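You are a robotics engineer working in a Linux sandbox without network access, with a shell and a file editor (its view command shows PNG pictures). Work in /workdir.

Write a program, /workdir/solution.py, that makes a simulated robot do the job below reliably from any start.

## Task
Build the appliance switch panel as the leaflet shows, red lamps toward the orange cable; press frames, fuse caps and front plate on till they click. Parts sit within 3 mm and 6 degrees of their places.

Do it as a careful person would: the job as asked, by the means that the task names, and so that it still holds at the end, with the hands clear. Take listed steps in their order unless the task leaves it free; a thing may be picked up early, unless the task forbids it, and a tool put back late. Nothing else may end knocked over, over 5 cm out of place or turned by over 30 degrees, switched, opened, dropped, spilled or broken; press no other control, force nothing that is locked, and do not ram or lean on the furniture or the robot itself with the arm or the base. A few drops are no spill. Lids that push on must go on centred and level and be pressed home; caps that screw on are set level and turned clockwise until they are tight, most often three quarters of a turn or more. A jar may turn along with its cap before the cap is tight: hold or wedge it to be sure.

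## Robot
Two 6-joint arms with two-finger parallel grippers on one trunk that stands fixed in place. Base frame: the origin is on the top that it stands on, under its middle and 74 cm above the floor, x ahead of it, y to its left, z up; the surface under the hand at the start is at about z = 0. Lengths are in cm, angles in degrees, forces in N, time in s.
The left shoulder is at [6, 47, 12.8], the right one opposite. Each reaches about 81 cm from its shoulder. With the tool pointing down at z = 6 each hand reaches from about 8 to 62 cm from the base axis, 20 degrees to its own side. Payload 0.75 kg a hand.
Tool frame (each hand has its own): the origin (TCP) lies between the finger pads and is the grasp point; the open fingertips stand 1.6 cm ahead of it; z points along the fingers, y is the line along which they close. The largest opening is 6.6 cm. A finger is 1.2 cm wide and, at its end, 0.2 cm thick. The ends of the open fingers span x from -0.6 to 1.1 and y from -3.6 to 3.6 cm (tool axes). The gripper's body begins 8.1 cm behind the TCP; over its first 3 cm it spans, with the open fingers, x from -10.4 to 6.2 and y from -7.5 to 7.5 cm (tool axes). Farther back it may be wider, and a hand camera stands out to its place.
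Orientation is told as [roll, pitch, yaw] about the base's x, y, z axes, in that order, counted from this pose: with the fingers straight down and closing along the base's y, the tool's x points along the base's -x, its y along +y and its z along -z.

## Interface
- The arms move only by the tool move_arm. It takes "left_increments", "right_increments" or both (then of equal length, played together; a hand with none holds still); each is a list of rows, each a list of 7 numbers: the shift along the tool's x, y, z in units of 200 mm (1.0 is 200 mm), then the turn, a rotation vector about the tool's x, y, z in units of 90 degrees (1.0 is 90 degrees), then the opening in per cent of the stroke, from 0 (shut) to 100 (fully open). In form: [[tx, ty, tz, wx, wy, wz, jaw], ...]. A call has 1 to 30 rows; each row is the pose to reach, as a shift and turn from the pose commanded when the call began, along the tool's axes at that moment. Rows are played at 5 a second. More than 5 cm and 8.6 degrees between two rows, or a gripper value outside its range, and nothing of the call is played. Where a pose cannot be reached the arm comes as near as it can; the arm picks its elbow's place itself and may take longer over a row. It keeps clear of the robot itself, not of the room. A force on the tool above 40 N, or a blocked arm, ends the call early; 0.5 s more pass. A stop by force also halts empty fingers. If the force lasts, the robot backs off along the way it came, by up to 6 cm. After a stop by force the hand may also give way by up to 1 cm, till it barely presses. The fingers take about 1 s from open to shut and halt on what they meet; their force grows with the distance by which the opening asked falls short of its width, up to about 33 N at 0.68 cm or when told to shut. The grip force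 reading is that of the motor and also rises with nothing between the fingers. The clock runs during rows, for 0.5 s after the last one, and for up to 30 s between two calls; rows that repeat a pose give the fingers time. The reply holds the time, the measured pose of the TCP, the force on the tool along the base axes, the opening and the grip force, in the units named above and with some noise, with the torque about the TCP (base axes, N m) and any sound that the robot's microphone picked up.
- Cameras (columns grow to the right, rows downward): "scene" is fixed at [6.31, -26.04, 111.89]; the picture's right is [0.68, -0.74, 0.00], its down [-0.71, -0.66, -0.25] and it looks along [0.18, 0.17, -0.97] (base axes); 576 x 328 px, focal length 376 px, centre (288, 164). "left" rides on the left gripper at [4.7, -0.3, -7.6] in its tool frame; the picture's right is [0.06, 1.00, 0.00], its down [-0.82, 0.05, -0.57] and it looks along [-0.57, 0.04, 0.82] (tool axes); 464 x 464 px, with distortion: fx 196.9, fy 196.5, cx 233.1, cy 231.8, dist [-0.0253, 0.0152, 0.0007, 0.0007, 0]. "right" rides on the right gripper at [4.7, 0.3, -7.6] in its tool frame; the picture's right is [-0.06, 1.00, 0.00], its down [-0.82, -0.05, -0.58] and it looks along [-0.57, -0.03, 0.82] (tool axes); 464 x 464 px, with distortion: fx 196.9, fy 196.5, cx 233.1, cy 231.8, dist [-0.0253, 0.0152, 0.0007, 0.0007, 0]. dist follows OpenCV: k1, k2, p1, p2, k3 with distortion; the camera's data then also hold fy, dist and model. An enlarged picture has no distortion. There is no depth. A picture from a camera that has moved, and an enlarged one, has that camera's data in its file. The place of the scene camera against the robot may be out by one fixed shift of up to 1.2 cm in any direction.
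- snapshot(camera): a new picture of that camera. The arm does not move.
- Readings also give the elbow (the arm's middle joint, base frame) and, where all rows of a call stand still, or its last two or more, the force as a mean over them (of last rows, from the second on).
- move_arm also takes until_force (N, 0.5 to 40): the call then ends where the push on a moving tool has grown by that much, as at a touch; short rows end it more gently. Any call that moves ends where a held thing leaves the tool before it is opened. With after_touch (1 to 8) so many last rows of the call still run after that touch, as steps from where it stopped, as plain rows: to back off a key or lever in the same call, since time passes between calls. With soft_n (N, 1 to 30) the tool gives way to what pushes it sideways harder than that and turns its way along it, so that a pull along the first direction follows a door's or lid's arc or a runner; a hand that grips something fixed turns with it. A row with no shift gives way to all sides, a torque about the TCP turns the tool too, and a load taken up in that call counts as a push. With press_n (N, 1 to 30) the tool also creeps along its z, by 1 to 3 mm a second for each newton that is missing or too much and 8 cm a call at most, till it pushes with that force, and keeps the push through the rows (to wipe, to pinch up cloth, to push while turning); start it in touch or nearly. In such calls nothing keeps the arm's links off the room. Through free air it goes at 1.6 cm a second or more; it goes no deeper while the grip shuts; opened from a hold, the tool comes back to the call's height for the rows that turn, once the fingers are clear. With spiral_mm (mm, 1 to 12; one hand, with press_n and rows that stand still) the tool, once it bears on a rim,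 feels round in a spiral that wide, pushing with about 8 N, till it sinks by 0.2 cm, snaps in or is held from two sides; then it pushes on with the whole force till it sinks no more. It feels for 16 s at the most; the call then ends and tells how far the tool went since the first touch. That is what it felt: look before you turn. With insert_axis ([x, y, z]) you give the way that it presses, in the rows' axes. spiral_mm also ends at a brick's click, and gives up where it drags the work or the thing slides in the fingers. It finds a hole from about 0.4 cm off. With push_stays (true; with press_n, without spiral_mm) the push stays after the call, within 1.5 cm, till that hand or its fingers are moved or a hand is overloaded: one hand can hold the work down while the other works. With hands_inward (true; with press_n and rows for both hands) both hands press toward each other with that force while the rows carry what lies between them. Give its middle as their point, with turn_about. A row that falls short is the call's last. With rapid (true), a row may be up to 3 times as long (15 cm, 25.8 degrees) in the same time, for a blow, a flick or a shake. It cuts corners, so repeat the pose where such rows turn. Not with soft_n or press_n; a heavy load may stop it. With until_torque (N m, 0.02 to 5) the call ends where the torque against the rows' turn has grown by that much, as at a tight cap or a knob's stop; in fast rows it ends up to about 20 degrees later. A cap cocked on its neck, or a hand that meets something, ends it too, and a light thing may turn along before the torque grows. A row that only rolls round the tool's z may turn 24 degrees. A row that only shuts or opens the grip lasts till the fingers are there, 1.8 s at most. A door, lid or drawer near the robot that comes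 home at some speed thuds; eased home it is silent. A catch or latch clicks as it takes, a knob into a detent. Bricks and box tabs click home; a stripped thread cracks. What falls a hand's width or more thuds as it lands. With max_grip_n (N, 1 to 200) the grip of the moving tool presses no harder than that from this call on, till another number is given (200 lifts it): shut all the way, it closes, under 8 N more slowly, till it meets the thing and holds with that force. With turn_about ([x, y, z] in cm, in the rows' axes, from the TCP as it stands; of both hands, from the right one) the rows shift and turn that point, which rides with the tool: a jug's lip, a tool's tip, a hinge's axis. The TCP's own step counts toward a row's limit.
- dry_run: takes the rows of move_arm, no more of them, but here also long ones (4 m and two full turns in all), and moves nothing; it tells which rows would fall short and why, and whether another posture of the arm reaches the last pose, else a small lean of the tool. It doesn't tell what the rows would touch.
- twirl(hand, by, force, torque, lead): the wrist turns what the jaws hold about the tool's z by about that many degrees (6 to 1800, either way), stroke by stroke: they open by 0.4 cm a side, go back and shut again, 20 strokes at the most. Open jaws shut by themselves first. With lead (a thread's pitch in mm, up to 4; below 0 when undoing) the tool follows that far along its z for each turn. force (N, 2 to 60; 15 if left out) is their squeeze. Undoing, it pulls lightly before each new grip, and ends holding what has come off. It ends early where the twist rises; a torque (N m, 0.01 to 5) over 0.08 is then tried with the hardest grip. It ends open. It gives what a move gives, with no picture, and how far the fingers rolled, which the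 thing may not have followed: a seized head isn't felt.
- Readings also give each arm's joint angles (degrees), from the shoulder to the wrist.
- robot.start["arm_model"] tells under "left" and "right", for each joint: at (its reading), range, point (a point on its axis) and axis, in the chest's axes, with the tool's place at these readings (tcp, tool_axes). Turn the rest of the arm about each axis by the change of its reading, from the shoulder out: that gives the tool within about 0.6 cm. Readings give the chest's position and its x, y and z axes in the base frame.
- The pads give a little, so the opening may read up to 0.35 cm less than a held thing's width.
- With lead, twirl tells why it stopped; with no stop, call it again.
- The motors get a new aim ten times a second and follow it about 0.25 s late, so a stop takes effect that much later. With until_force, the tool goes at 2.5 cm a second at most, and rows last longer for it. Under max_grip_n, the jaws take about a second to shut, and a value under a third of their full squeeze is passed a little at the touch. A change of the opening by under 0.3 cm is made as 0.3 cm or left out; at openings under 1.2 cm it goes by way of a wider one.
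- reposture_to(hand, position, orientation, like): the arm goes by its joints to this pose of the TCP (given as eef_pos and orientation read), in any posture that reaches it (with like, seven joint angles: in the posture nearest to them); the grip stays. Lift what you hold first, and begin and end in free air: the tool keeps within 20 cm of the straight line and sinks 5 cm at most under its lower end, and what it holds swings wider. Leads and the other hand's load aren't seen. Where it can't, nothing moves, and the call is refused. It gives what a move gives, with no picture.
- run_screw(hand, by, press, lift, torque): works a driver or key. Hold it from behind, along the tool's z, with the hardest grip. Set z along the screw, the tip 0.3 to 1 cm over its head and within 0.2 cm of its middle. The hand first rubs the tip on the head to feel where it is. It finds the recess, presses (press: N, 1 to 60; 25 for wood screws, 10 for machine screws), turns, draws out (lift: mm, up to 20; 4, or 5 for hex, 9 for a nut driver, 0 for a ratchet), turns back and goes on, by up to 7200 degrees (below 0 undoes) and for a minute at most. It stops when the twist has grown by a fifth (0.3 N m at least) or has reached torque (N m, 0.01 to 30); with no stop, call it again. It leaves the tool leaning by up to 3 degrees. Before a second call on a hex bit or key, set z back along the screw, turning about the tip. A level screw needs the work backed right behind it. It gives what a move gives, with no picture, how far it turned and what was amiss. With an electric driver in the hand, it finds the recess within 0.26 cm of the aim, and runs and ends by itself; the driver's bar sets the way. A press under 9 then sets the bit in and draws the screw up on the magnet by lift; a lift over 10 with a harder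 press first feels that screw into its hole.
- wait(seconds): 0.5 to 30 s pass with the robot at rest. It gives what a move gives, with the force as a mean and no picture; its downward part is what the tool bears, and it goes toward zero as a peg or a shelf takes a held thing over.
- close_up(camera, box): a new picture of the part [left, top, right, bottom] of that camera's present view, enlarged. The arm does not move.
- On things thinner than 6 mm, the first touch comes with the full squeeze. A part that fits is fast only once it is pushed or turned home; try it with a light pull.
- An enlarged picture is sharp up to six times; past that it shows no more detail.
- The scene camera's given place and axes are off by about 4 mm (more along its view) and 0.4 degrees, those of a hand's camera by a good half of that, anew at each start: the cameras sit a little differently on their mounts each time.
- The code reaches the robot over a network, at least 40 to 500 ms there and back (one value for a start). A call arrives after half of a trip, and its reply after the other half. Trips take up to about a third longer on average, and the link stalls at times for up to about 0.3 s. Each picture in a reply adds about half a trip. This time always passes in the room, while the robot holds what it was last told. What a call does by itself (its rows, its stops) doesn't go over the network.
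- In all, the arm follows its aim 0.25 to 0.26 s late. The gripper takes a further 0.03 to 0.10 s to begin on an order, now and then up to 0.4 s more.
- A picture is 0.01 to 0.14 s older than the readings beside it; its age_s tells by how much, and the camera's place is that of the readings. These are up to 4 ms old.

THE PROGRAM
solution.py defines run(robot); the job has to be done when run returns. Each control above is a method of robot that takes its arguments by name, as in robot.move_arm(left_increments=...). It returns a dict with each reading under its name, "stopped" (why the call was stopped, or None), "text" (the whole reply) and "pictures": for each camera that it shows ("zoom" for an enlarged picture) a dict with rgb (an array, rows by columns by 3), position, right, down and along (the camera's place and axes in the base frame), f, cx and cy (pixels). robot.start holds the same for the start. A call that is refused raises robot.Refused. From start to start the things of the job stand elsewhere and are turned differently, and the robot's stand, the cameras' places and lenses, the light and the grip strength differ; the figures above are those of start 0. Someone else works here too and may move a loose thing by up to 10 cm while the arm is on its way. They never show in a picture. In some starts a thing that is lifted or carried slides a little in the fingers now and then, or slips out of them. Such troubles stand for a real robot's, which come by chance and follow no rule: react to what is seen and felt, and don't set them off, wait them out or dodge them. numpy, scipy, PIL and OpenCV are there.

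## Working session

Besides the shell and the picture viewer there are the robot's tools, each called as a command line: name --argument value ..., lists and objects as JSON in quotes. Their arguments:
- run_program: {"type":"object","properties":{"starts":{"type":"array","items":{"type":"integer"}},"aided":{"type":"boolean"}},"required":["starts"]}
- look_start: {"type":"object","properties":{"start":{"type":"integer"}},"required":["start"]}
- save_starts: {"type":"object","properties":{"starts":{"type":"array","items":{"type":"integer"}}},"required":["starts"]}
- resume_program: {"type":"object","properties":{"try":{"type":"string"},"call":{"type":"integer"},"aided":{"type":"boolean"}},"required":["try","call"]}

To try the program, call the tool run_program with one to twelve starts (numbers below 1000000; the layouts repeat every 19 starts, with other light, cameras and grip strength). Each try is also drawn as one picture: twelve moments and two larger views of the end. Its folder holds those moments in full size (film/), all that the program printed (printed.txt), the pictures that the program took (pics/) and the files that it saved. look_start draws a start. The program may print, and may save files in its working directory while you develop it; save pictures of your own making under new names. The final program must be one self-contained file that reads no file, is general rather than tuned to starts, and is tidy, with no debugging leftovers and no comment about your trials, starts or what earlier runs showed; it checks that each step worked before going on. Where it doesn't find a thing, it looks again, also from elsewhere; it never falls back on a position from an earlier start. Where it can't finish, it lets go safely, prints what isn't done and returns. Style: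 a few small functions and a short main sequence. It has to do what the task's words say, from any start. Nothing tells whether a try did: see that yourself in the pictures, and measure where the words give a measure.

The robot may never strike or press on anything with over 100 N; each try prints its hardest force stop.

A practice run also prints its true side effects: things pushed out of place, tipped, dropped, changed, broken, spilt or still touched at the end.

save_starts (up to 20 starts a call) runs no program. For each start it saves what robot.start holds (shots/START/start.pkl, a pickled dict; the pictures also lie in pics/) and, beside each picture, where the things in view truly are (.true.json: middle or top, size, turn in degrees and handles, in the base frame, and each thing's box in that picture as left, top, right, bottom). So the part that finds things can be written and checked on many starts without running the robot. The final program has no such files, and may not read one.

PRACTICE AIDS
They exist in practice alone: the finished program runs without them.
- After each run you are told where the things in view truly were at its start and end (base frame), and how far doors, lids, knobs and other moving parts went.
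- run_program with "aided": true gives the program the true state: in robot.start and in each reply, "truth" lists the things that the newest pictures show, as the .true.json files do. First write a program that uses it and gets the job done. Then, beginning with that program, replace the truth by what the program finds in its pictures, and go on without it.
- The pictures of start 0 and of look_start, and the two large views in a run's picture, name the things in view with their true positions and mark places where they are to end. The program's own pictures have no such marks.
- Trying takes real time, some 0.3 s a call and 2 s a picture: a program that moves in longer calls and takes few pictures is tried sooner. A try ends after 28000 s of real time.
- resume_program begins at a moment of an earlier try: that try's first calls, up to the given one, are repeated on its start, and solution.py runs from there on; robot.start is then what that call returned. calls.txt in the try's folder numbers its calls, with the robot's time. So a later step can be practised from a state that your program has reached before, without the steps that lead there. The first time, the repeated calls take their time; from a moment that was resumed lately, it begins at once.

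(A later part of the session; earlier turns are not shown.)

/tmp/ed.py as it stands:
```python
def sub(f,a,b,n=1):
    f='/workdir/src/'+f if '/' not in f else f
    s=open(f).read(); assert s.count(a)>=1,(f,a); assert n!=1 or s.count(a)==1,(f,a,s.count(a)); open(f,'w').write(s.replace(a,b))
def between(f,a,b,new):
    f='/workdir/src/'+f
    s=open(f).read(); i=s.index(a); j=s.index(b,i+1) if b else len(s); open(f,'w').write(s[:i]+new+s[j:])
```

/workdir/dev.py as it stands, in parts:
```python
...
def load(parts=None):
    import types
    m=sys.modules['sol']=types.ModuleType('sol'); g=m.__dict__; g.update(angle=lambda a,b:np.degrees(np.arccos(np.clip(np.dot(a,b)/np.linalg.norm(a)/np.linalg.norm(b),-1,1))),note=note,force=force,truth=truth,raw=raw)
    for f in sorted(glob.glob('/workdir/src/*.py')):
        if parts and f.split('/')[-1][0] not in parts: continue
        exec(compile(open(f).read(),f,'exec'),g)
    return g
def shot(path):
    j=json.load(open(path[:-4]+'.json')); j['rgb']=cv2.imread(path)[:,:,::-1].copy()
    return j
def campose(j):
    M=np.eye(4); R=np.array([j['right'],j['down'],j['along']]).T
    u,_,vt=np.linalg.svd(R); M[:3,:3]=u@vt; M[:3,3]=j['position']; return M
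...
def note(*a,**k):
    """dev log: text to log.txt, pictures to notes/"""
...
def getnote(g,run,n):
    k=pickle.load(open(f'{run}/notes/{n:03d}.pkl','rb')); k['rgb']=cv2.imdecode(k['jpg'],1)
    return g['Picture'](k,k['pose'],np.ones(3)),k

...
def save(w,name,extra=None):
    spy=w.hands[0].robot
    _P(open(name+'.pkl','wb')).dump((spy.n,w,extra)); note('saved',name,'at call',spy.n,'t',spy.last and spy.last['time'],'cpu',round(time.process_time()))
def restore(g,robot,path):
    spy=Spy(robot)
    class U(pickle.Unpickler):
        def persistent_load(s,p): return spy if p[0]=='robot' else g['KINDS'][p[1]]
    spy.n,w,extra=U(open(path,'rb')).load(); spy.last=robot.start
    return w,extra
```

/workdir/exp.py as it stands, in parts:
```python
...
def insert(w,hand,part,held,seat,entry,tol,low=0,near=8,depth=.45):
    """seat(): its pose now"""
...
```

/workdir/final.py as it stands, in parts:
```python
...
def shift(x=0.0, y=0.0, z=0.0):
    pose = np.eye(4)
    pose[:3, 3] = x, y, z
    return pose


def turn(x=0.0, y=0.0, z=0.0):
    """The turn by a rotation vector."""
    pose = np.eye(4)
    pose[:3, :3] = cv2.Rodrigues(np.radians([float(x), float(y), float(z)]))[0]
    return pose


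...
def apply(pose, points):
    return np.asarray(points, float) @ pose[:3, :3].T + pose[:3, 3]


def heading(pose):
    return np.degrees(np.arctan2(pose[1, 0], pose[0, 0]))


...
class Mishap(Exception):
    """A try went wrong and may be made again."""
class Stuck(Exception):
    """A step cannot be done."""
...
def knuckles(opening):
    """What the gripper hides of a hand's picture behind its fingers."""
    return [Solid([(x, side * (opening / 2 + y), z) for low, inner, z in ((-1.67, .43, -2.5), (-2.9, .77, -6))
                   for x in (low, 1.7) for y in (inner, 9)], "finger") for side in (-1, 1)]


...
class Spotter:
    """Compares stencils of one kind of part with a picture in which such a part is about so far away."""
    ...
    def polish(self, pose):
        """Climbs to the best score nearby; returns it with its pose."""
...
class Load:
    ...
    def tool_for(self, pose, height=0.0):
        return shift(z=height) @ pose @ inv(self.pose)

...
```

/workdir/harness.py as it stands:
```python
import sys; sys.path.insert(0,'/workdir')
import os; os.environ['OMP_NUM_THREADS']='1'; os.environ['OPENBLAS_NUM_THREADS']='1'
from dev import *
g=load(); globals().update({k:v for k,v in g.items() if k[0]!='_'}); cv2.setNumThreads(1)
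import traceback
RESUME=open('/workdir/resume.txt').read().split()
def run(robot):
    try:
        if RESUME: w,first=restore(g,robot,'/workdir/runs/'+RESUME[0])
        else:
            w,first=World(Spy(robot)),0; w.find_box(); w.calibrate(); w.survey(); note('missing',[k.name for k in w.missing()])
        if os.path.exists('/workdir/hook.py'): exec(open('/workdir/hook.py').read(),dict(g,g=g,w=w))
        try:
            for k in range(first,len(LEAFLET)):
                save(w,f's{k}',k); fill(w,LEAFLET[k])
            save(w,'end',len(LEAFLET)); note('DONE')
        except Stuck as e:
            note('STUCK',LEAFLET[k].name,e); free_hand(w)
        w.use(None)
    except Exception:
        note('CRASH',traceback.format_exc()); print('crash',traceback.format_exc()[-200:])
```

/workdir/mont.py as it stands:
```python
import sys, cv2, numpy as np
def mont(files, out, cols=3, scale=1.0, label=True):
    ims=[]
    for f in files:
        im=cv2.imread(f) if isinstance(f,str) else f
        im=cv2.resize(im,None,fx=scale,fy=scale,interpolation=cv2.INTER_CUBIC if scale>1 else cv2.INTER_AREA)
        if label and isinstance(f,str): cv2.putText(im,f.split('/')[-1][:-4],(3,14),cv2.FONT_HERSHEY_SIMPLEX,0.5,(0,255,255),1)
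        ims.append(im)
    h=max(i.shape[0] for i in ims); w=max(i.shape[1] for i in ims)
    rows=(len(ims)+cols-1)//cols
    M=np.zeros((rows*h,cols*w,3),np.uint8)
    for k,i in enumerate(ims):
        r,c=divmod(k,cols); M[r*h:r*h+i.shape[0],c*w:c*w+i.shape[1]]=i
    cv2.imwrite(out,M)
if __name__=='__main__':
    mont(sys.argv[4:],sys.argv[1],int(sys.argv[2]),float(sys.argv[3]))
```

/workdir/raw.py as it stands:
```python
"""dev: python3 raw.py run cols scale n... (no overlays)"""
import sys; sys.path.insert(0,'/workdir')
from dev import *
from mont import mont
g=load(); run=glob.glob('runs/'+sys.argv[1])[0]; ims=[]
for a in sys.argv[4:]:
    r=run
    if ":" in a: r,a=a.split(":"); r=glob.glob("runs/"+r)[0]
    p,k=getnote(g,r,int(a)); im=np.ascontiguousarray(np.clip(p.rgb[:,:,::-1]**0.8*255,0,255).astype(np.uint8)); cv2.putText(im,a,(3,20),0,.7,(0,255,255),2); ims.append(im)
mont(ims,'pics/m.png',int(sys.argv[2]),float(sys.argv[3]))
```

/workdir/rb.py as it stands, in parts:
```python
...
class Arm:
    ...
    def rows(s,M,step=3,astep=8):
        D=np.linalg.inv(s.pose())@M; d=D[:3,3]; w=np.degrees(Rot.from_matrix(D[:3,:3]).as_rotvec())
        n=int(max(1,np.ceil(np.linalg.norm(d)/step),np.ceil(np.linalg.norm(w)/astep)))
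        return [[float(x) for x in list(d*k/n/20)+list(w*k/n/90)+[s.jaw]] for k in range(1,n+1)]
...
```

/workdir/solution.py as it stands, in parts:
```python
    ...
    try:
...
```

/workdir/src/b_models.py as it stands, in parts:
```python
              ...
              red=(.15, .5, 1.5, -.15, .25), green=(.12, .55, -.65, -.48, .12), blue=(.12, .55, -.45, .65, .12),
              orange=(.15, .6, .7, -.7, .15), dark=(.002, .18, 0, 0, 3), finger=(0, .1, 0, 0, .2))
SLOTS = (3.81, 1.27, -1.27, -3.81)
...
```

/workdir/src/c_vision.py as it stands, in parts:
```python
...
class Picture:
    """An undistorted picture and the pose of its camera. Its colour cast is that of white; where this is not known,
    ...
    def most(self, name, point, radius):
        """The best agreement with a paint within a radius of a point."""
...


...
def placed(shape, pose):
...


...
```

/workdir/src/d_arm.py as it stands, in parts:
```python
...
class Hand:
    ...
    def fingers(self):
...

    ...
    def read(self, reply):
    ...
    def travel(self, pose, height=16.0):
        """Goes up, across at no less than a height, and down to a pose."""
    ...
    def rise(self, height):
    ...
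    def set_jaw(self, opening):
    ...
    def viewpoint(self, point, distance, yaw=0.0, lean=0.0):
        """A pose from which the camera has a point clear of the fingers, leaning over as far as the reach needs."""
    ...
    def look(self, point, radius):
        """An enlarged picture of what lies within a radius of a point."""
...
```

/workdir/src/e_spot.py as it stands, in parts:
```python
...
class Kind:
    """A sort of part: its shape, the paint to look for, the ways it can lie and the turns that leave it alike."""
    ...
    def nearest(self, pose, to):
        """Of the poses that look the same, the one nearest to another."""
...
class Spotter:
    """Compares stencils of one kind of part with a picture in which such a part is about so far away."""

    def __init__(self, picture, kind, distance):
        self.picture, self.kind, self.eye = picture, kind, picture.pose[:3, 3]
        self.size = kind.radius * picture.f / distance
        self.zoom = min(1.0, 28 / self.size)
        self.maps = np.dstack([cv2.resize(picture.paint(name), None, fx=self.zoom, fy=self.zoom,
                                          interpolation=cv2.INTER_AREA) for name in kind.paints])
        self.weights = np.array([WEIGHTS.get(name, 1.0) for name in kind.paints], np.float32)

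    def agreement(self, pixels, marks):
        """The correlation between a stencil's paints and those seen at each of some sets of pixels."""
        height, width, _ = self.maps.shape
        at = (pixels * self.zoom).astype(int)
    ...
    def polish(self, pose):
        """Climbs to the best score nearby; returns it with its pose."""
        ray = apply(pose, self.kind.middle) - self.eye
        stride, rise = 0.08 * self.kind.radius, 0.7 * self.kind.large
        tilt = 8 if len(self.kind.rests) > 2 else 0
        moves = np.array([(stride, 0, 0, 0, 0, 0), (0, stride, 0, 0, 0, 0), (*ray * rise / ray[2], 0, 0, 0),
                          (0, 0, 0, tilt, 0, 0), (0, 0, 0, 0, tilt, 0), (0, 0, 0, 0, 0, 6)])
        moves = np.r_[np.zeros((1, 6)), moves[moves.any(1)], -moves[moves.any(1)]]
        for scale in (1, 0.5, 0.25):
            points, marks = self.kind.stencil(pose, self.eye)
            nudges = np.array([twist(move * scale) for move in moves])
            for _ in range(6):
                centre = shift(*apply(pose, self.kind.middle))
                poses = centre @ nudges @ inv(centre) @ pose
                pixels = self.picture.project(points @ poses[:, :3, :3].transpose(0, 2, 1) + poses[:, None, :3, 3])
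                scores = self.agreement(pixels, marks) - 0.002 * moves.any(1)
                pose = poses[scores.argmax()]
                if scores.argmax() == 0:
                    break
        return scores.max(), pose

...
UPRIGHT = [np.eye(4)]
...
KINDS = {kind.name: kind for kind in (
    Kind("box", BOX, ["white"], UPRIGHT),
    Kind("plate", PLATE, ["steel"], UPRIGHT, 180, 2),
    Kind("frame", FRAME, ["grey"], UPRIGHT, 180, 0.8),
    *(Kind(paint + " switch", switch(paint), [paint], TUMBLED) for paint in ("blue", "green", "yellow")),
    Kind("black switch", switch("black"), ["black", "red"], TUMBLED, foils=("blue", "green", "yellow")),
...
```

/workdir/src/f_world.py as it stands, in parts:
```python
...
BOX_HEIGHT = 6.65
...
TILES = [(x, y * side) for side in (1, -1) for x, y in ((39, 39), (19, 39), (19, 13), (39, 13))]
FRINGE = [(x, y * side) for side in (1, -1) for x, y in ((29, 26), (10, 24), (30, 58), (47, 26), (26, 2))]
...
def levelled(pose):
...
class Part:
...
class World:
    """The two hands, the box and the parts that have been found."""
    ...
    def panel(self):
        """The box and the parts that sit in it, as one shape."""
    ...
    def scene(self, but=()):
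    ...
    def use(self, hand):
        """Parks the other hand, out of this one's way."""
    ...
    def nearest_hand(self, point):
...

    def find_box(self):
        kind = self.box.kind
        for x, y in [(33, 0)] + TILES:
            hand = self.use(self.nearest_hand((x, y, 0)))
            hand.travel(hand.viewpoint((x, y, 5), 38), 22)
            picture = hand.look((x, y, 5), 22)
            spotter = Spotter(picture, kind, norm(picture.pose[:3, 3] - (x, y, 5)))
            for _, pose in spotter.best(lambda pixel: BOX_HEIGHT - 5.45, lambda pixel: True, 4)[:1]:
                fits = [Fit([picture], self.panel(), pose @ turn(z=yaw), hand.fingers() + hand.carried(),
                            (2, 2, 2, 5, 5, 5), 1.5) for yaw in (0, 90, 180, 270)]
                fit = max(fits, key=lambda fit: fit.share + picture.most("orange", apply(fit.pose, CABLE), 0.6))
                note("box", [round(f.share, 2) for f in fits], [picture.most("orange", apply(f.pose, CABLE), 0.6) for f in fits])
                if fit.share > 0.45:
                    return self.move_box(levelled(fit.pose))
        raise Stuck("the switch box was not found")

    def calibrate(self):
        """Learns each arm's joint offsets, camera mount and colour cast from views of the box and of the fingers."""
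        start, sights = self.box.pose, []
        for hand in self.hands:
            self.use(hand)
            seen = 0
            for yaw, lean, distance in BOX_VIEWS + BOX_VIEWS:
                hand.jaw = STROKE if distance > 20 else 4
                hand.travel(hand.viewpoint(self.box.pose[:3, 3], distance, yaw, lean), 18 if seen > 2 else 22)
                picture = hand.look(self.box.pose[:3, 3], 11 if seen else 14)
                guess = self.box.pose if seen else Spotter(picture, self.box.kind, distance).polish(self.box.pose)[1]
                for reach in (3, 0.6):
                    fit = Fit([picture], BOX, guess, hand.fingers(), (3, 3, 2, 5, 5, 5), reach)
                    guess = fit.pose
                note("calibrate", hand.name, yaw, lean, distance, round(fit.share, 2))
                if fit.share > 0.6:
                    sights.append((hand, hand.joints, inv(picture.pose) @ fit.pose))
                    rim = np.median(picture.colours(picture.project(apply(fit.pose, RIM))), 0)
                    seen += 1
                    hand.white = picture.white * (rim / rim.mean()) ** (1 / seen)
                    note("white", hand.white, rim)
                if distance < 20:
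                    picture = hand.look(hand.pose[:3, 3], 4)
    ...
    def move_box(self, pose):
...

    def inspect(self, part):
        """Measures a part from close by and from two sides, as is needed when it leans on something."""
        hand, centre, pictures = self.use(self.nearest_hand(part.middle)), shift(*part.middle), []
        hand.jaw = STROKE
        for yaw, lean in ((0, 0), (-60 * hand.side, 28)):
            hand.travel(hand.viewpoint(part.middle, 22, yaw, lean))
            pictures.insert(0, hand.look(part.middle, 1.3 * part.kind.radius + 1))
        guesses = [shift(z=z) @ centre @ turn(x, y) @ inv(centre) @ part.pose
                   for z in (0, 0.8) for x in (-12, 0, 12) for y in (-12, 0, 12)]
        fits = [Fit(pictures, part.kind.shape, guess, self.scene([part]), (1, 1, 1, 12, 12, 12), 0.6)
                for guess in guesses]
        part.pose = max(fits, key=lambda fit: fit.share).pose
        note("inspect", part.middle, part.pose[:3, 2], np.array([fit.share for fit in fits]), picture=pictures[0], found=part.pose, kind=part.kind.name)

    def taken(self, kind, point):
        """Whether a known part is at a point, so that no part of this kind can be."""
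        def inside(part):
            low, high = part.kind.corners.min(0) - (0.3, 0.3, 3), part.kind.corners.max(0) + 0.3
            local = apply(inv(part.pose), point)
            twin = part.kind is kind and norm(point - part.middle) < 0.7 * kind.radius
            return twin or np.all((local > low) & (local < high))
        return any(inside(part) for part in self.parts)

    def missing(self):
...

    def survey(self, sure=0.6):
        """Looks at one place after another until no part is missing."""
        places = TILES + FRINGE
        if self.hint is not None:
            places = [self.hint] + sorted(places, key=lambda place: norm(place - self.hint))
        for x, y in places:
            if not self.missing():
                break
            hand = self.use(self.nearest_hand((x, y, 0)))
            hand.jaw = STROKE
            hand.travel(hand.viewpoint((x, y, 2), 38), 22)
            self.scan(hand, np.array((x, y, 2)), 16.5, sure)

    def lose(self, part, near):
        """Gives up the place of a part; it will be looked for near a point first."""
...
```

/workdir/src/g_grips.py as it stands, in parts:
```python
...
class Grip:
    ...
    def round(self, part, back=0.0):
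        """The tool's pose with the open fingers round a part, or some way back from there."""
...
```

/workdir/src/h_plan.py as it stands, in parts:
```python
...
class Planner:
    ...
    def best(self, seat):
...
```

```bash
cd /workdir; python3 - <<'E'
exec(open('/tmp/ed.py').read())
between('f_world.py','    def find_box','    def calibrate','''    def fit_box(self, hand, picture, guess):
        for reach in (3, 0.6):
            fit = Fit([picture], self.panel(), guess, hand.fingers(), (3, 3, 2, 5, 5, 5), reach)
            guess = fit.pose
        return fit

    def confirm_box(self, hand, guess):
        """Looks down on a likely box, which counts as found if its edges fit and the orange cable is at its end."""
        hand.travel(hand.viewpoint(guess[:3, 3], 34), 22)
        picture = hand.look(guess[:3, 3], 18)
        guess = Spotter(picture, self.box.kind, 34).polish(guess)[1]
        fits = [self.fit_box(hand, picture, guess @ turn(z=yaw)) for yaw in (0, 90, 180, 270)]
        cables = [picture.most("orange", apply(fit.pose, CABLE), 0.6) for fit in fits]
        note("box", np.array([f.share for f in fits]), np.array(cables), picture=picture)
        fit, cable = max(zip(fits, cables), key=lambda pair: pair[0].share + pair[1])
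        if fit.share > 0.45 and cable > 0.6:
            self.move_box(levelled(fit.pose))

    def find_box(self):
        self.box_seen = False
        for x, y in [(33, 0)] + TILES:
            hand = self.use(self.nearest_hand((x, y, 0)))
            hand.jaw = STROKE
            hand.travel(hand.viewpoint((x, y, 5), 38), 22)
            picture = hand.look((x, y, 5), 22)
            spotter = Spotter(picture, self.box.kind, norm(picture.pose[:3, 3] - (x, y, 5)))
            for _, pose in spotter.best(lambda pixel: BOX_HEIGHT - 5.45, lambda pixel: True, 4)[:1]:
                if in_reach(pose[:3, 3] - (12, 0, 0)):
                    self.confirm_box(hand, pose)
            if self.box_seen:
                return
        raise Stuck("the switch box was not found")

''')
sub('f_world.py','''                for reach in (3, 0.6):
                    fit = Fit([picture], BOX, guess, hand.fingers(), (3, 3, 2, 5, 5, 5), reach)
                    guess = fit.pose
''','''                fit = self.fit_box(hand, picture, guess)
''')
sub('f_world.py','''                if in_reach(pose[:3, 3] - (12, 0, 0)):
                    self.confirm_box(hand, pose)
''','''                if 15 < pose[0, 3] < 50 and abs(pose[1, 3]) < 55:
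                    self.confirm_box(hand, pose)
''')
E
cat > /tmp/fb3.py <<'E'
import sys; sys.path.insert(0,'/workdir')
from dev import *
g=load(); globals().update({k:v for k,v in g.items() if k[0]!='_'})
kind=KINDS['box']; seen=set(); rows=[]
class H: fingers=staticmethod(lambda:[])
class W: panel=staticmethod(lambda:BOX)
for run in sorted(glob.glob('runs/0[3-6]*_start*')):
    s=int(run.split('start')[1]); fs=sorted(glob.glob(run+'/pics/00*_zoom.png'))
    if s in seen or not fs or s<46 or s%2!=int(sys.argv[1]): continue
    j=shot(fs[0]); M=campose(j)
    if norm(M[:3,3]-(33,0,5))<30: continue
    seen.add(s); P=Picture(j,M); b=Spotter(P,kind,norm(M[:3,3]-(33,0,5))).best(lambda p:1.2,lambda p:True,4)
    pose=b[0][1]; pose=pose@turn(z=-90*round(heading(pose)/90))
    fits=[World.fit_box(W,H,P,pose@turn(z=yaw)) for yaw in (0,90,180,270)]
    row=[s,fits[0].share,max(f.share for f in fits[1:])]
    for hue in (.7,.85,1.,1.15):
        PAINTS['orange']=(.15,.6,hue,-hue,.15); P.maps.clear()
        c=[P.most('orange',apply(f.pose,CABLE),.6) for f in fits]; row+=[c[0],max(c[1:])]
    rows.append(row)
np.save(f'/tmp/fb{sys.argv[1]}.npy',rows)
E
(OMP_NUM_THREADS=1 python3 /tmp/fb3.py 0 & OMP_NUM_THREADS=1 python3 /tmp/fb3.py 1; wait); python3 - <<'E'
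import numpy as np; np.set_printoptions(precision=2,suppress=True,linewidth=200)
a=np.r_[np.load('/tmp/fb0.npy'),np.load('/tmp/fb1.npy')]; print(len(a),'cols: start share other (cable other)x4')
print(np.percentile(a,[0,2,5,50,95,100],axis=0)); print(a[np.argsort(a[:,1])[:3]]); print(a[np.argsort(a[:,7])[:3]])
E
```

```text
117 cols: start share other (cable other)x4
[[ 46.     0.64   0.46   0.96   0.4    0.96   0.12   0.96   0.02   0.96   0.  ]
 [ 49.32   0.68   0.48   0.98   0.43   0.97   0.14   0.97   0.03   0.97   0.  ]
 [ 52.8    0.7    0.56   0.98   0.44   0.98   0.14   0.98   0.03   0.98   0.  ]
 [105.     0.78   0.67   1.     0.58   1.     0.22   1.     0.05   1.     0.01]
 [157.2    0.83   0.73   1.     0.74   1.     0.35   1.     0.1    1.     0.02]
 [163.     0.85   0.78   1.     0.87   1.     0.46   1.     0.15   1.     0.03]]
[[161.     0.64   0.58   1.     0.51   1.     0.18   1.     0.04   1.     0.01]
 [102.     0.67   0.58   1.     0.69   1.     0.3    1.     0.08   1.     0.01]
 [ 79.     0.68   0.57   1.     0.66   1.     0.27   1.     0.07   1.     0.01]]
[[ 64.     0.75   0.65   0.96   0.62   0.96   0.24   0.96   0.06   0.96   0.01]
 [ 95.     0.79   0.65   1.     0.49   0.98   0.17   0.96   0.04   0.96   0.  ]
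 [151.     0.79   0.68   0.98   0.48   0.96   0.16   0.96   0.03   0.96   0.  ]]
```

```bash
cd /workdir; python3 - <<'E'
exec(open('/tmp/ed.py').read())
sub('b_models.py','orange=(.15, .6, .7, -.7, .15)','orange=(.15, .6, 1, -1, .15)')
E
cp -r src old/src_065a; grep -n "saved" runs/062_start140/log.txt | sed -n '1,3p;19p'; grep -n "saved" runs/062_start143/log.txt | sed -n '1,3p;19p';  grep -n "saved" runs/062_start148/log.txt | sed -n '1,3p;19p'
cat > hook.py <<'E'
# dev: lets the part fall over the box, then takes a picture for the offline search
import os,numpy as np
rng=np.random.default_rng(int(os.getcwd().split('/')[-1][:3]))
def install(world,hand,seat,target):
    for n in range(1):
        d=np.r_[rng.uniform(-3,3),rng.uniform(-5,5)]
        hand.travel(shift(*d,0)@hand.load.tool_for(world.box.pose@target,rng.uniform(5,9))@turn(z=rng.uniform(-15,15)))
        load,hand.load=hand.load,None; hand.set_jaw(load.grip.width+.9); world.lose(load.part,hand.pose[:3,3]); hand.rise(3)
        save(world,'drop',g['first']); raise SystemExit
g['install']=install
E
python3 - <<'E'
s=open('/workdir/harness.py').read()
s=s.replace("dict(g,g=g,w=w))","dict(g,g=g,w=w,save=save,first=first))").replace("    except Exception:\n        note('CRASH'","    except SystemExit: pass\n    except Exception:\n        note('CRASH'")
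open('/workdir/harness.py','w').write(s)
s=open('/workdir/hook.py').read().replace("g['first']","first"); open('/workdir/hook.py','w').write(s)
E
cp harness.py solution.py; echo 062_start140/s18.pkl > resume.txt
```

```text
65:saved s0 at call 75 t 99.9 cpu 25
91:saved s1 at call 120 t 156.6 cpu 28
119:saved s2 at call 165 t 227.2 cpu 32
412:saved s18 at call 614 t 840.1 cpu 88
73:saved s0 at call 94 t 172.5 cpu 31
98:saved s1 at call 140 t 240.0 cpu 34
122:saved s2 at call 182 t 301.4 cpu 37
415:saved s18 at call 674 t 1101.8 cpu 100
64:saved s0 at call 74 t 106.2 cpu 24
87:saved s1 at call 112 t 158.0 cpu 28
111:saved s2 at call 149 t 205.7 cpu 31
435:saved s18 at call 710 t 1040.6 cpu 94
```

```bash
cd /workdir; python3 - <<'E'
exec(open('/tmp/ed.py').read())
sub('e_spot.py','''    """Compares stencils of one kind of part with a picture in which such a part is about so far away."""

    def __init__(self, picture, kind, distance):
        self.picture, self.kind, self.eye = picture, kind, picture.pose[:3, 3]
''','''    """Compares stencils of one kind of part with a picture in which such a part is about so far away."""

    def __init__(self, picture, kind, distance, askew=False):
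        self.picture, self.kind, self.eye = picture, kind, picture.pose[:3, 3]
        self.askew = askew or len(kind.rests) > 2
''')
sub('e_spot.py','tilt = 8 if len(self.kind.rests) > 2 else 0','tilt = 8 * self.askew')
between('f_world.py','    def inspect','    def taken','''    def inspect(self, part):
        """Measures a part from close by and from two sides, as is needed when it leans on something; returns how
        well it was seen."""
        hand, centre, pictures = self.use(self.nearest_hand(part.middle)), shift(*part.middle), []
        hand.jaw, radius = STROKE, part.kind.radius
        for yaw, lean in ((0, 0), (-60 * hand.side, 28)):
            hand.travel(hand.viewpoint(part.middle, 16 + 2 * radius, yaw, lean))
            pictures.insert(0, hand.look(part.middle, 1.3 * radius + 1))
        guesses = [shift(z=z) @ centre @ turn(x, y) @ inv(centre) @ part.pose
                   for z in (0, 0.8) for x in (-12, 0, 12) for y in (-12, 0, 12)]
        others = self.scene([part]) + hand.fingers()
        fits = [Fit(pictures, part.kind.shape, guess, others, (1, 1, 1, 12, 12, 12), 0.2 * radius) for guess in guesses]
        fit = max(fits, key=lambda fit: fit.share)
        note("inspect", part.middle, part.pose[:3, 2], apply(fit.pose, part.kind.middle), fit.pose[:3, 2], np.array([fit.share for fit in fits]), picture=pictures[0], found=fit.pose, guess=part.pose, kind=part.kind.name)
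        note("inspect2", picture=pictures[1], found=fit.pose, guess=part.pose, kind=part.kind.name)
        part.pose = fit.pose
        return fit.share

''')
sub('f_world.py','''    def survey(self, sure=0.6):
        """Looks at one place after another until no part is missing."""
        places = TILES + FRINGE
        if self.hint is not None:
            places = [self.hint] + sorted(places, key=lambda place: norm(place - self.hint))
''','''    def scan_panel(self, sure):
        """Adds the missing parts that have fallen onto the box."""
        hand, middle = self.use(self.nearest_hand(self.box.middle)), self.box.pose[:3, 3]
        hand.jaw = STROKE
        hand.travel(hand.viewpoint(middle, 34), 22)
        picture, top = hand.look(middle, 18), max(solid.points[:, 2].max() for solid in self.panel())
        note("scan panel", picture=picture, fingers=(hand.opening, hand.pose))
        for kind in self.missing():
            found = Spotter(picture, kind, 34, True).best(lambda pixel: middle[2] + 0.7 * top - kind.stand,
                                                          lambda pixel: True, 10)
            parts = [Part(kind, pose) for score, pose in found if score > sure - 0.15]
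            note("   found", [(round(float(s), 2), apply(p, kind.middle).round(1).tolist()) for s, p in found[:5]])
            for part in [part for part in parts if norm(part.middle - middle) < 11 and not self.known(part)][:2]:
                if self.inspect(part) > sure - 0.1 and not self.known(part):
                    self.parts.append(part)
                    break

    def known(self, part):
        """Whether a part that has been seen is one of the known ones."""
        return any(other.kind is part.kind and norm((other.middle - part.middle)[:2]) < 0.8 and
                   abs(heading(inv(other.pose) @ part.kind.nearest(part.pose, other.pose))) < 6 for other in self.parts)

    def survey(self, sure=0.6):
        """Looks at one place after another until no part is missing."""
        places = TILES + FRINGE
        if self.hint is not None:
            places = [self.hint] + sorted(places, key=lambda place: norm(place - self.hint))
            if self.missing() and norm(self.hint - self.box.pose[:2, 3]) < 18:
                self.scan_panel(sure)
''')
E
cat > hook.py <<'E'
# dev: lets the part fall over the box several times
import os,numpy as np
rng=np.random.default_rng(int(os.getcwd().split('/')[-1][:3])+int(os.getcwd().split('start')[-1])); left=[3]; real=install
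del LEAFLET[first+1:]
def install(world,hand,seat,target):
    if not left[0]: return real(world,hand,seat,target)
    left[0]-=1
    d=np.r_[rng.uniform(-3,3),rng.uniform(-5,5)]
    hand.travel(shift(*d,0)@hand.load.tool_for(world.box.pose@target@turn(z=rng.uniform(-20,20)),rng.uniform(6,9)))
    load=hand.load; hand.load=None; hand.set_jaw(load.grip.width+.9); world.lose(load.part,hand.pose[:3,3]); note('DROPPED')
    raise Mishap('dropped by the test')
g['install']=install
E
echo 062_start140/s18.pkl > resume.txt
```

```text
(no output)
```

resume_program --try "062_start140" --call 614

```text
start 140: the program ran to its end; ended at 1016 s after 83 calls; force stops 0; side effects: none; picture: runs/065_start140/film.png
truly, at the start (base frame, cm): fridge switch module middle [13.3, 6.5, 1.9], turned 13.0 degrees; fuse module middle [32.3, -35.7, 3.3], turned -103.0 degrees; cartridge fuse middle [23.0, -15.1, 2.5], turned -90.0 degrees; hood switch module middle [15.3, 20.1, 1.9], turned -98.0 degrees; fuse module middle [35.2, -15.5, 3.3], turned 142.0 degrees; cartridge fuse middle [23.0, -22.3, 2.5], turned -90.0 degrees; washer switch module middle [22.0, 17.9, 3.1], turned -65.0 degrees; fuse module middle [34.3, -25.2, 3.3], turned -92.0 degrees; cartridge fuse middle [23.0, -18.7, 2.5], turned -90.0 degrees; hob switch module middle [21.3, 28.8, 3.1], turned -122.0 degrees; fuse module middle [33.9, -30.8, 3.3], turned -95.0 degrees; cartridge fuse middle [23.0, -25.9, 2.5], turned -90.0 degrees; grid frame middle [45.5, 22.0, 2.3], turned -90.0 degrees; grid frame middle [36.7, 22.0, 2.3], turned -90.0 degrees; fuse cap middle [27.7, -14.0, 2.1], turned -90.0 degrees; fuse cap middle [27.7, -19.2, 2.1], turned -90.0 degrees
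truly, at the end (base frame, cm): fridge switch module middle [36.5, 4.3, 6.9], turned -91.0 degrees; fuse module middle [30.6, -3.3, 7.1], turned -90.0 degrees; cartridge fuse middle [30.5, 4.4, 8.8], turned 23.0 degrees; hood switch module middle [36.5, 1.8, 6.9], turned -91.0 degrees; fuse module middle [30.5, 4.4, 7.1], turned 90.0 degrees; washer switch module middle [36.5, -0.8, 6.9], turned -91.0 degrees; fuse module middle [30.5, 1.8, 7.1], turned 90.0 degrees; hob switch module middle [36.4, -3.3, 6.9], turned -91.0 degrees; fuse module middle [30.6, -0.7, 7.1], turned 90.0 degrees; grid frame middle [30.5, 0.6, 6.9], turned -90.0 degrees; grid frame middle [36.5, 0.5, 6.9], turned 89.0 degrees; fuse cap middle [30.5, 4.4, 9.6], turned 165.0 degrees; fuse cap middle [30.5, 1.8, 9.6], turned 39.0 degrees; fuse cap middle [30.6, -0.7, 9.6], turned 38.0 degrees; fuse cap middle [30.6, -3.3, 9.6], turned 82.0 degrees; front plate middle [33.8, 11.1, 6.4], turned -76.0 degrees
```

```bash
cd /workdir; d=$(ls -d runs/* | tail -1); echo $d; grep -v "^held\|^panel\|press\|truth\|^inspect2" $d/log.txt | cut -c1-210 | head -60
```

```text
runs/065_start140
saved s18 at call 614 t 840.2 cpu 1
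PLAN plate at x 0, y 0 in the box [ 45.38 -32.9    4.26] right 18 2.6 0.0 2.22 True [0. 0. 0.]
recognise plate [ 45.38 -33.     4.08] 0 -2 0.80 0.80 #0
recognise plate [ 45.41 -33.     4.07] 0 -2 0.70 0.70 #1
shut 2.53 [ 0.01 -0.01 -0.06]
DROPPED
MISHAP dropped by the test
scan panel #4
   found [(0.71, [36.5, -2.9, 9.2]), (0.51, [35.0, -1.2, 9.9]), (0.5, [34.3, 0.5, 9.9]), (0.36, [31.0, -4.9, 8.7]), (0.36, [33.8, -1.2, 9.9])]
inspect [36.48 -2.87  9.23] [ 0.28 -0.13  0.95] [36.32 -2.93  9.05] [ 0.24 -0.09  0.97] [0.67 0.67 0.29 0.67 0.66 0.67 0.67 0.67 0.67 0.67 0.66 0.28 0.67 0.67 0.66 0.67 0.66 0.67] #5
PLAN plate at x 0, y 0 in the box [36.32 -2.93  9.05] right -30 2.6 0.0 4.98 True [0. 0. 0.]
recognise plate [36.58 -2.97  9.14] 15 17 0.63 0.63 #7
recognise plate [36.58 -2.99  9.1 ] 15 17 0.66 0.66 #8
shut 2.53 [ 0.18 -0.16 -0.06]
DROPPED
MISHAP dropped by the test
scan panel #11
   found [(0.62, [33.9, 0.3, 11.7]), (0.57, [34.5, -4.2, 9.9]), (0.54, [33.8, -0.1, 10.3]), (0.49, [33.4, -6.6, 9.9]), (0.37, [33.6, -2.5, 9.9])]
inspect [33.88  0.32 11.68] [0.4  0.23 0.88] [33.77  1.94 13.06] [0.19 0.15 0.97] [0.29 0.2  0.22 0.26 0.22 0.22 0.3  0.23 0.2  0.26 0.24 0.22 0.31 0.23 0.23 0.3  0.25 0.2 ] #12
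inspect [34.49 -4.16  9.93] [ 0.14 -0.4   0.9 ] [34.09 -5.88  8.01] [-0.   -0.46  0.89] [0.71 0.48 0.49 0.38 0.5  0.72 0.37 0.38 0.5  0.31 0.51 0.5  0.38 0.5  0.49 0.38 0.37 0.4 ] #14
PLAN plate at x 0, y 0 in the box [34.09 -5.88  8.01] right 18 2.6 0.0 2.36 True [0. 0. 0.]
recognise plate [34.3  -5.92  8.02] 27 165 0.74 0.74 #16
recognise plate [34.3  -5.95  8.01] 27 165 0.68 0.68 #17
shut 2.53 [0.01 0.09 0.21]
DROPPED
MISHAP dropped by the test
scan panel #20
   found [(0.58, [34.0, -0.1, 7.1]), (0.42, [33.1, 1.6, 9.4]), (0.4, [34.2, 6.8, 9.9]), (0.4, [34.4, 6.3, 9.9]), (0.37, [33.6, 11.8, 10.3])]
inspect [33.97 -0.06  7.13] [ 0.03 -0.14  0.99] [34.07  0.8   6.58] [-0.    0.03  1.  ] [0.37 0.45 0.33 0.37 0.56 0.52 0.3  0.35 0.31 0.42 0.71 0.37 0.31 0.5  0.5  0.28 0.34 0.35] #21
STUCK plate at x 0, y 0 in the box no part for it could be found and reached
```

```bash
cd /workdir; python3 raw.py 065_start140 4 0.62 4 11 20 21
```

```text
(no output)
```

View /workdir/pics/m.png

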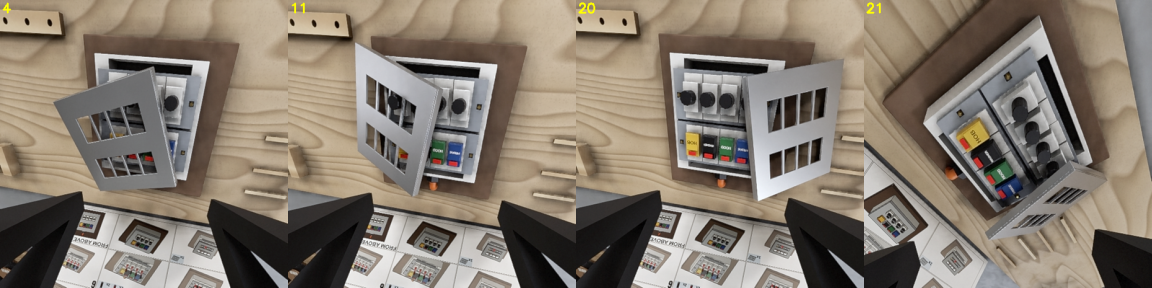

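```bash
cd /workdir; cp old/src_065a/e_spot.py src/e_spot.py; python3 - <<'E'
exec(open('/tmp/ed.py').read())
s=open('/workdir/src/e_spot.py').read().rstrip('\n')+'''
SLANTED = {name: Kind(name, KINDS[name].shape, KINDS[name].keys, UPRIGHT + [turn(x=30), turn(y=30)], 180)
           for name in ("plate", "frame")}
'''
open('/workdir/src/e_spot.py','w').write(s)
between('f_world.py','    def scan_panel','    def survey','''    def phantom(self, hand, picture, part):
        """Whether a picture belies a part near the box: it shows the edges that the part would hide, or a twin."""
        bare, hidden = (Fit([picture], self.panel(), self.box.pose, hand + cover, (.3, .3, .1, .1, .1, 1), 0.4)
                        for cover in ([], placed(part.kind.shape, part.pose)))
        note("      phantom", part.middle, bare.share, bare.count, hidden.share, hidden.count, (bare.share * bare.count - hidden.share * hidden.count) / (bare.count - hidden.count + 30))
        return (bare.share * bare.count - hidden.share * hidden.count > 0.35 * (bare.count - hidden.count + 30) or
                any(other.kind is part.kind and norm(other.middle - part.middle) < 1.5 for other in self.parts))

    def scan_panel(self, sure):
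        """Adds the missing parts that have fallen onto the box or lean on it."""
        hand, middle = self.use(self.nearest_hand(self.box.middle)), self.box.pose[:3, 3]
        hand.jaw = STROKE
        hand.travel(hand.viewpoint(middle, 34), 22)
        picture, own = hand.look(middle, 20), hand.fingers()
        note("scan panel", picture=picture, fingers=(hand.opening, hand.pose))
        for kind in self.missing():
            spotter = Spotter(picture, SLANTED.get(kind.name, kind), 34)
            found = [guess for rise in (-3, 1)
                     for guess in spotter.best(lambda pixel: middle[2] + rise, lambda pixel: True, 10)]
            parts = [Part(kind, pose) for score, pose in sorted(found, key=lambda guess: -guess[0]) if score > sure - 0.15]
            note("   found", [(round(float(s), 2), apply(p, kind.middle).round(1).tolist()) for s, p in sorted(found, key=lambda guess: -guess[0])[:5]])
            for part in [p for p in parts if norm(p.middle - middle) < 15 and not self.phantom(own, picture, p)][:3]:
                if self.inspect(part) > sure - 0.1 and not self.phantom(own, picture, part):
                    self.parts.append(part)
                    break

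''')
E
cat > /tmp/sp.py <<'E'
import sys; sys.path.insert(0,'/workdir')
from dev import *
import dev
g=load(); globals().update({k:v for k,v in g.items() if k[0]!='_'})
g['note']=lambda *a,**k: print(*[np.round(x,2) if not isinstance(x,(str,list)) else x for x in a])
class R: start={};Refused=Exception
w,_=restore(g,R,'runs/'+sys.argv[1]); kind=KINDS[sys.argv[2]]
for n in sys.argv[4:]:
    P,k=getnote(g,'runs/'+sys.argv[3],int(n)); t=time.time(); own=placed(fingers(k['fingers'][0]-.1)+knuckles(k['fingers'][0]),k['fingers'][1])
    sp=Spotter(P,SLANTED.get(kind.name,kind),34); found=sorted([x for r in (-3,1) for x in sp.best(lambda p:w.box.pose[2,3]+r,lambda p:True,10)],key=lambda x:-x[0])
    print(n,round(time.time()-t))
    for s,p in found[:6]: print('  ',round(float(s),2),p[:3,2],end=''); w.phantom(own,P,Part(kind,p))
E
python3 /tmp/sp.py 062_start140/s18.pkl plate 065_start140 4 11 20
```

```text
4 2
   0.71 [ 0.21 -0.1   0.97]      phantom [36.77 -3.27  7.96] 0.46 1524 0.64 959 0.15
   0.7 [ 0.21 -0.1   0.97]      phantom [36.78 -3.33  7.93] 0.46 1524 0.63 967 0.15
   0.67 [ 0.14 -0.06  0.99]      phantom [36.87 -3.71  7.08] 0.46 1524 0.57 1173 0.1
   0.62 [-0.06  0.51  0.86]      phantom [35.27  0.51  7.5 ] 0.46 1524 0.54 1037 0.27
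   0.61 [0.43 0.36 0.83]      phantom [35.36  0.46 12.2 ] 0.46 1524 0.59 515 0.38
   0.58 [0.   0.5  0.87]      phantom [35.24  0.6   8.55] 0.46 1524 0.6 910 0.24
11 2
   0.76 [ 0.02 -0.46  0.89]      phantom [34.11 -5.77  8.28] 0.54 1541 0.71 983 0.22
   0.75 [-0.01 -0.48  0.88]      phantom [34.15 -6.1   7.5 ] 0.54 1541 0.7 1021 0.21
   0.74 [-0.01 -0.48  0.88]      phantom [34.11 -6.16  7.67] 0.54 1541 0.7 1041 0.18
   0.73 [ 0.02 -0.48  0.88]      phantom [34.11 -5.79  8.52] 0.54 1541 0.71 990 0.22
   0.72 [ 0.04 -0.4   0.91]      phantom [34.46 -6.57  6.38] 0.54 1541 0.65 1198 0.13
   0.68 [-0.01 -0.48  0.88]      phantom [34.16 -6.03  7.85] 0.54 1541 0.7 1006 0.22
20 2
   0.71 [-0.06  0.69  0.72]      phantom [34.49 10.85  7.15] 0.55 1539 0.71 1146 0.1
   0.59 [-0.14  0.66  0.74]      phantom [34.29 10.62  7.15] 0.55 1539 0.72 1112 0.12
   0.56 [ 0.07 -0.14  0.99]      phantom [33.97 -0.04  6.56] 0.55 1539 0.69 1022 0.27
   0.54 [-0.07  0.    1.  ]      phantom [33.85  0.32  6.1 ] 0.55 1539 0.63 1346 0.02
   0.54 [ 0.17 -0.07  0.98]      phantom [33.89 -0.15  7.58] 0.55 1539 0.63 632 0.49
   0.52 [0.   0.14 0.99]      phantom [34.97  9.    4.28] 0.55 1539 0.57 1495 0.08
```

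```bash
cd /workdir && ls && cat resume.txt && cat hook.py && wc -l src/*.py && ls runs | tail -5
```

```text
__pycache__
build.py
calls.py
caps.py
chain.py
clips.py
dev.py
dims.py
dn.py
drift.py
exp.py
fake.py
final.py
flow.py
harness.py
held.py
hook.py
hook_stress.txt
hook_stress2.txt
hyp.py
hyp2.py
hyp3.py
hyp4.py
hyp5.py
mg.py
mont.py
nv.py
old
pics
pk.py
pm.py
pr.py
raw.py
rb.py
resume.txt
runs
shots
slides.py
sm.sh
solution.py
src
start0
stiff.py
truth.pkl
truth_all.txt
062_start140/s18.pkl
# dev: lets the part fall over the box several times
import os,numpy as np
rng=np.random.default_rng(int(os.getcwd().split('/')[-1][:3])+int(os.getcwd().split('start')[-1])); left=[3]; real=install
del LEAFLET[first+1:]
def install(world,hand,seat,target):
    if not left[0]: return real(world,hand,seat,target)
    left[0]-=1
    d=np.r_[rng.uniform(-3,3),rng.uniform(-5,5)]
    hand.travel(shift(*d,0)@hand.load.tool_for(world.box.pose@target@turn(z=rng.uniform(-20,20)),rng.uniform(6,9)))
    load=hand.load; hand.load=None; hand.set_jaw(load.grip.width+.9); world.lose(load.part,hand.pose[:3,3]); note('DROPPED')
    raise Mishap('dropped by the test')
g['install']=install
   94 src/a_geom.py
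   58 src/b_models.py
  210 src/c_vision.py
  227 src/d_arm.py
  155 src/e_spot.py
  292 src/f_world.py
   73 src/g_grips.py
  112 src/h_plan.py
  339 src/i_job.py
   28 src/j_main.py
 1588 total
063_start162
063_start163
064_start158
064_start162
065_start140
```

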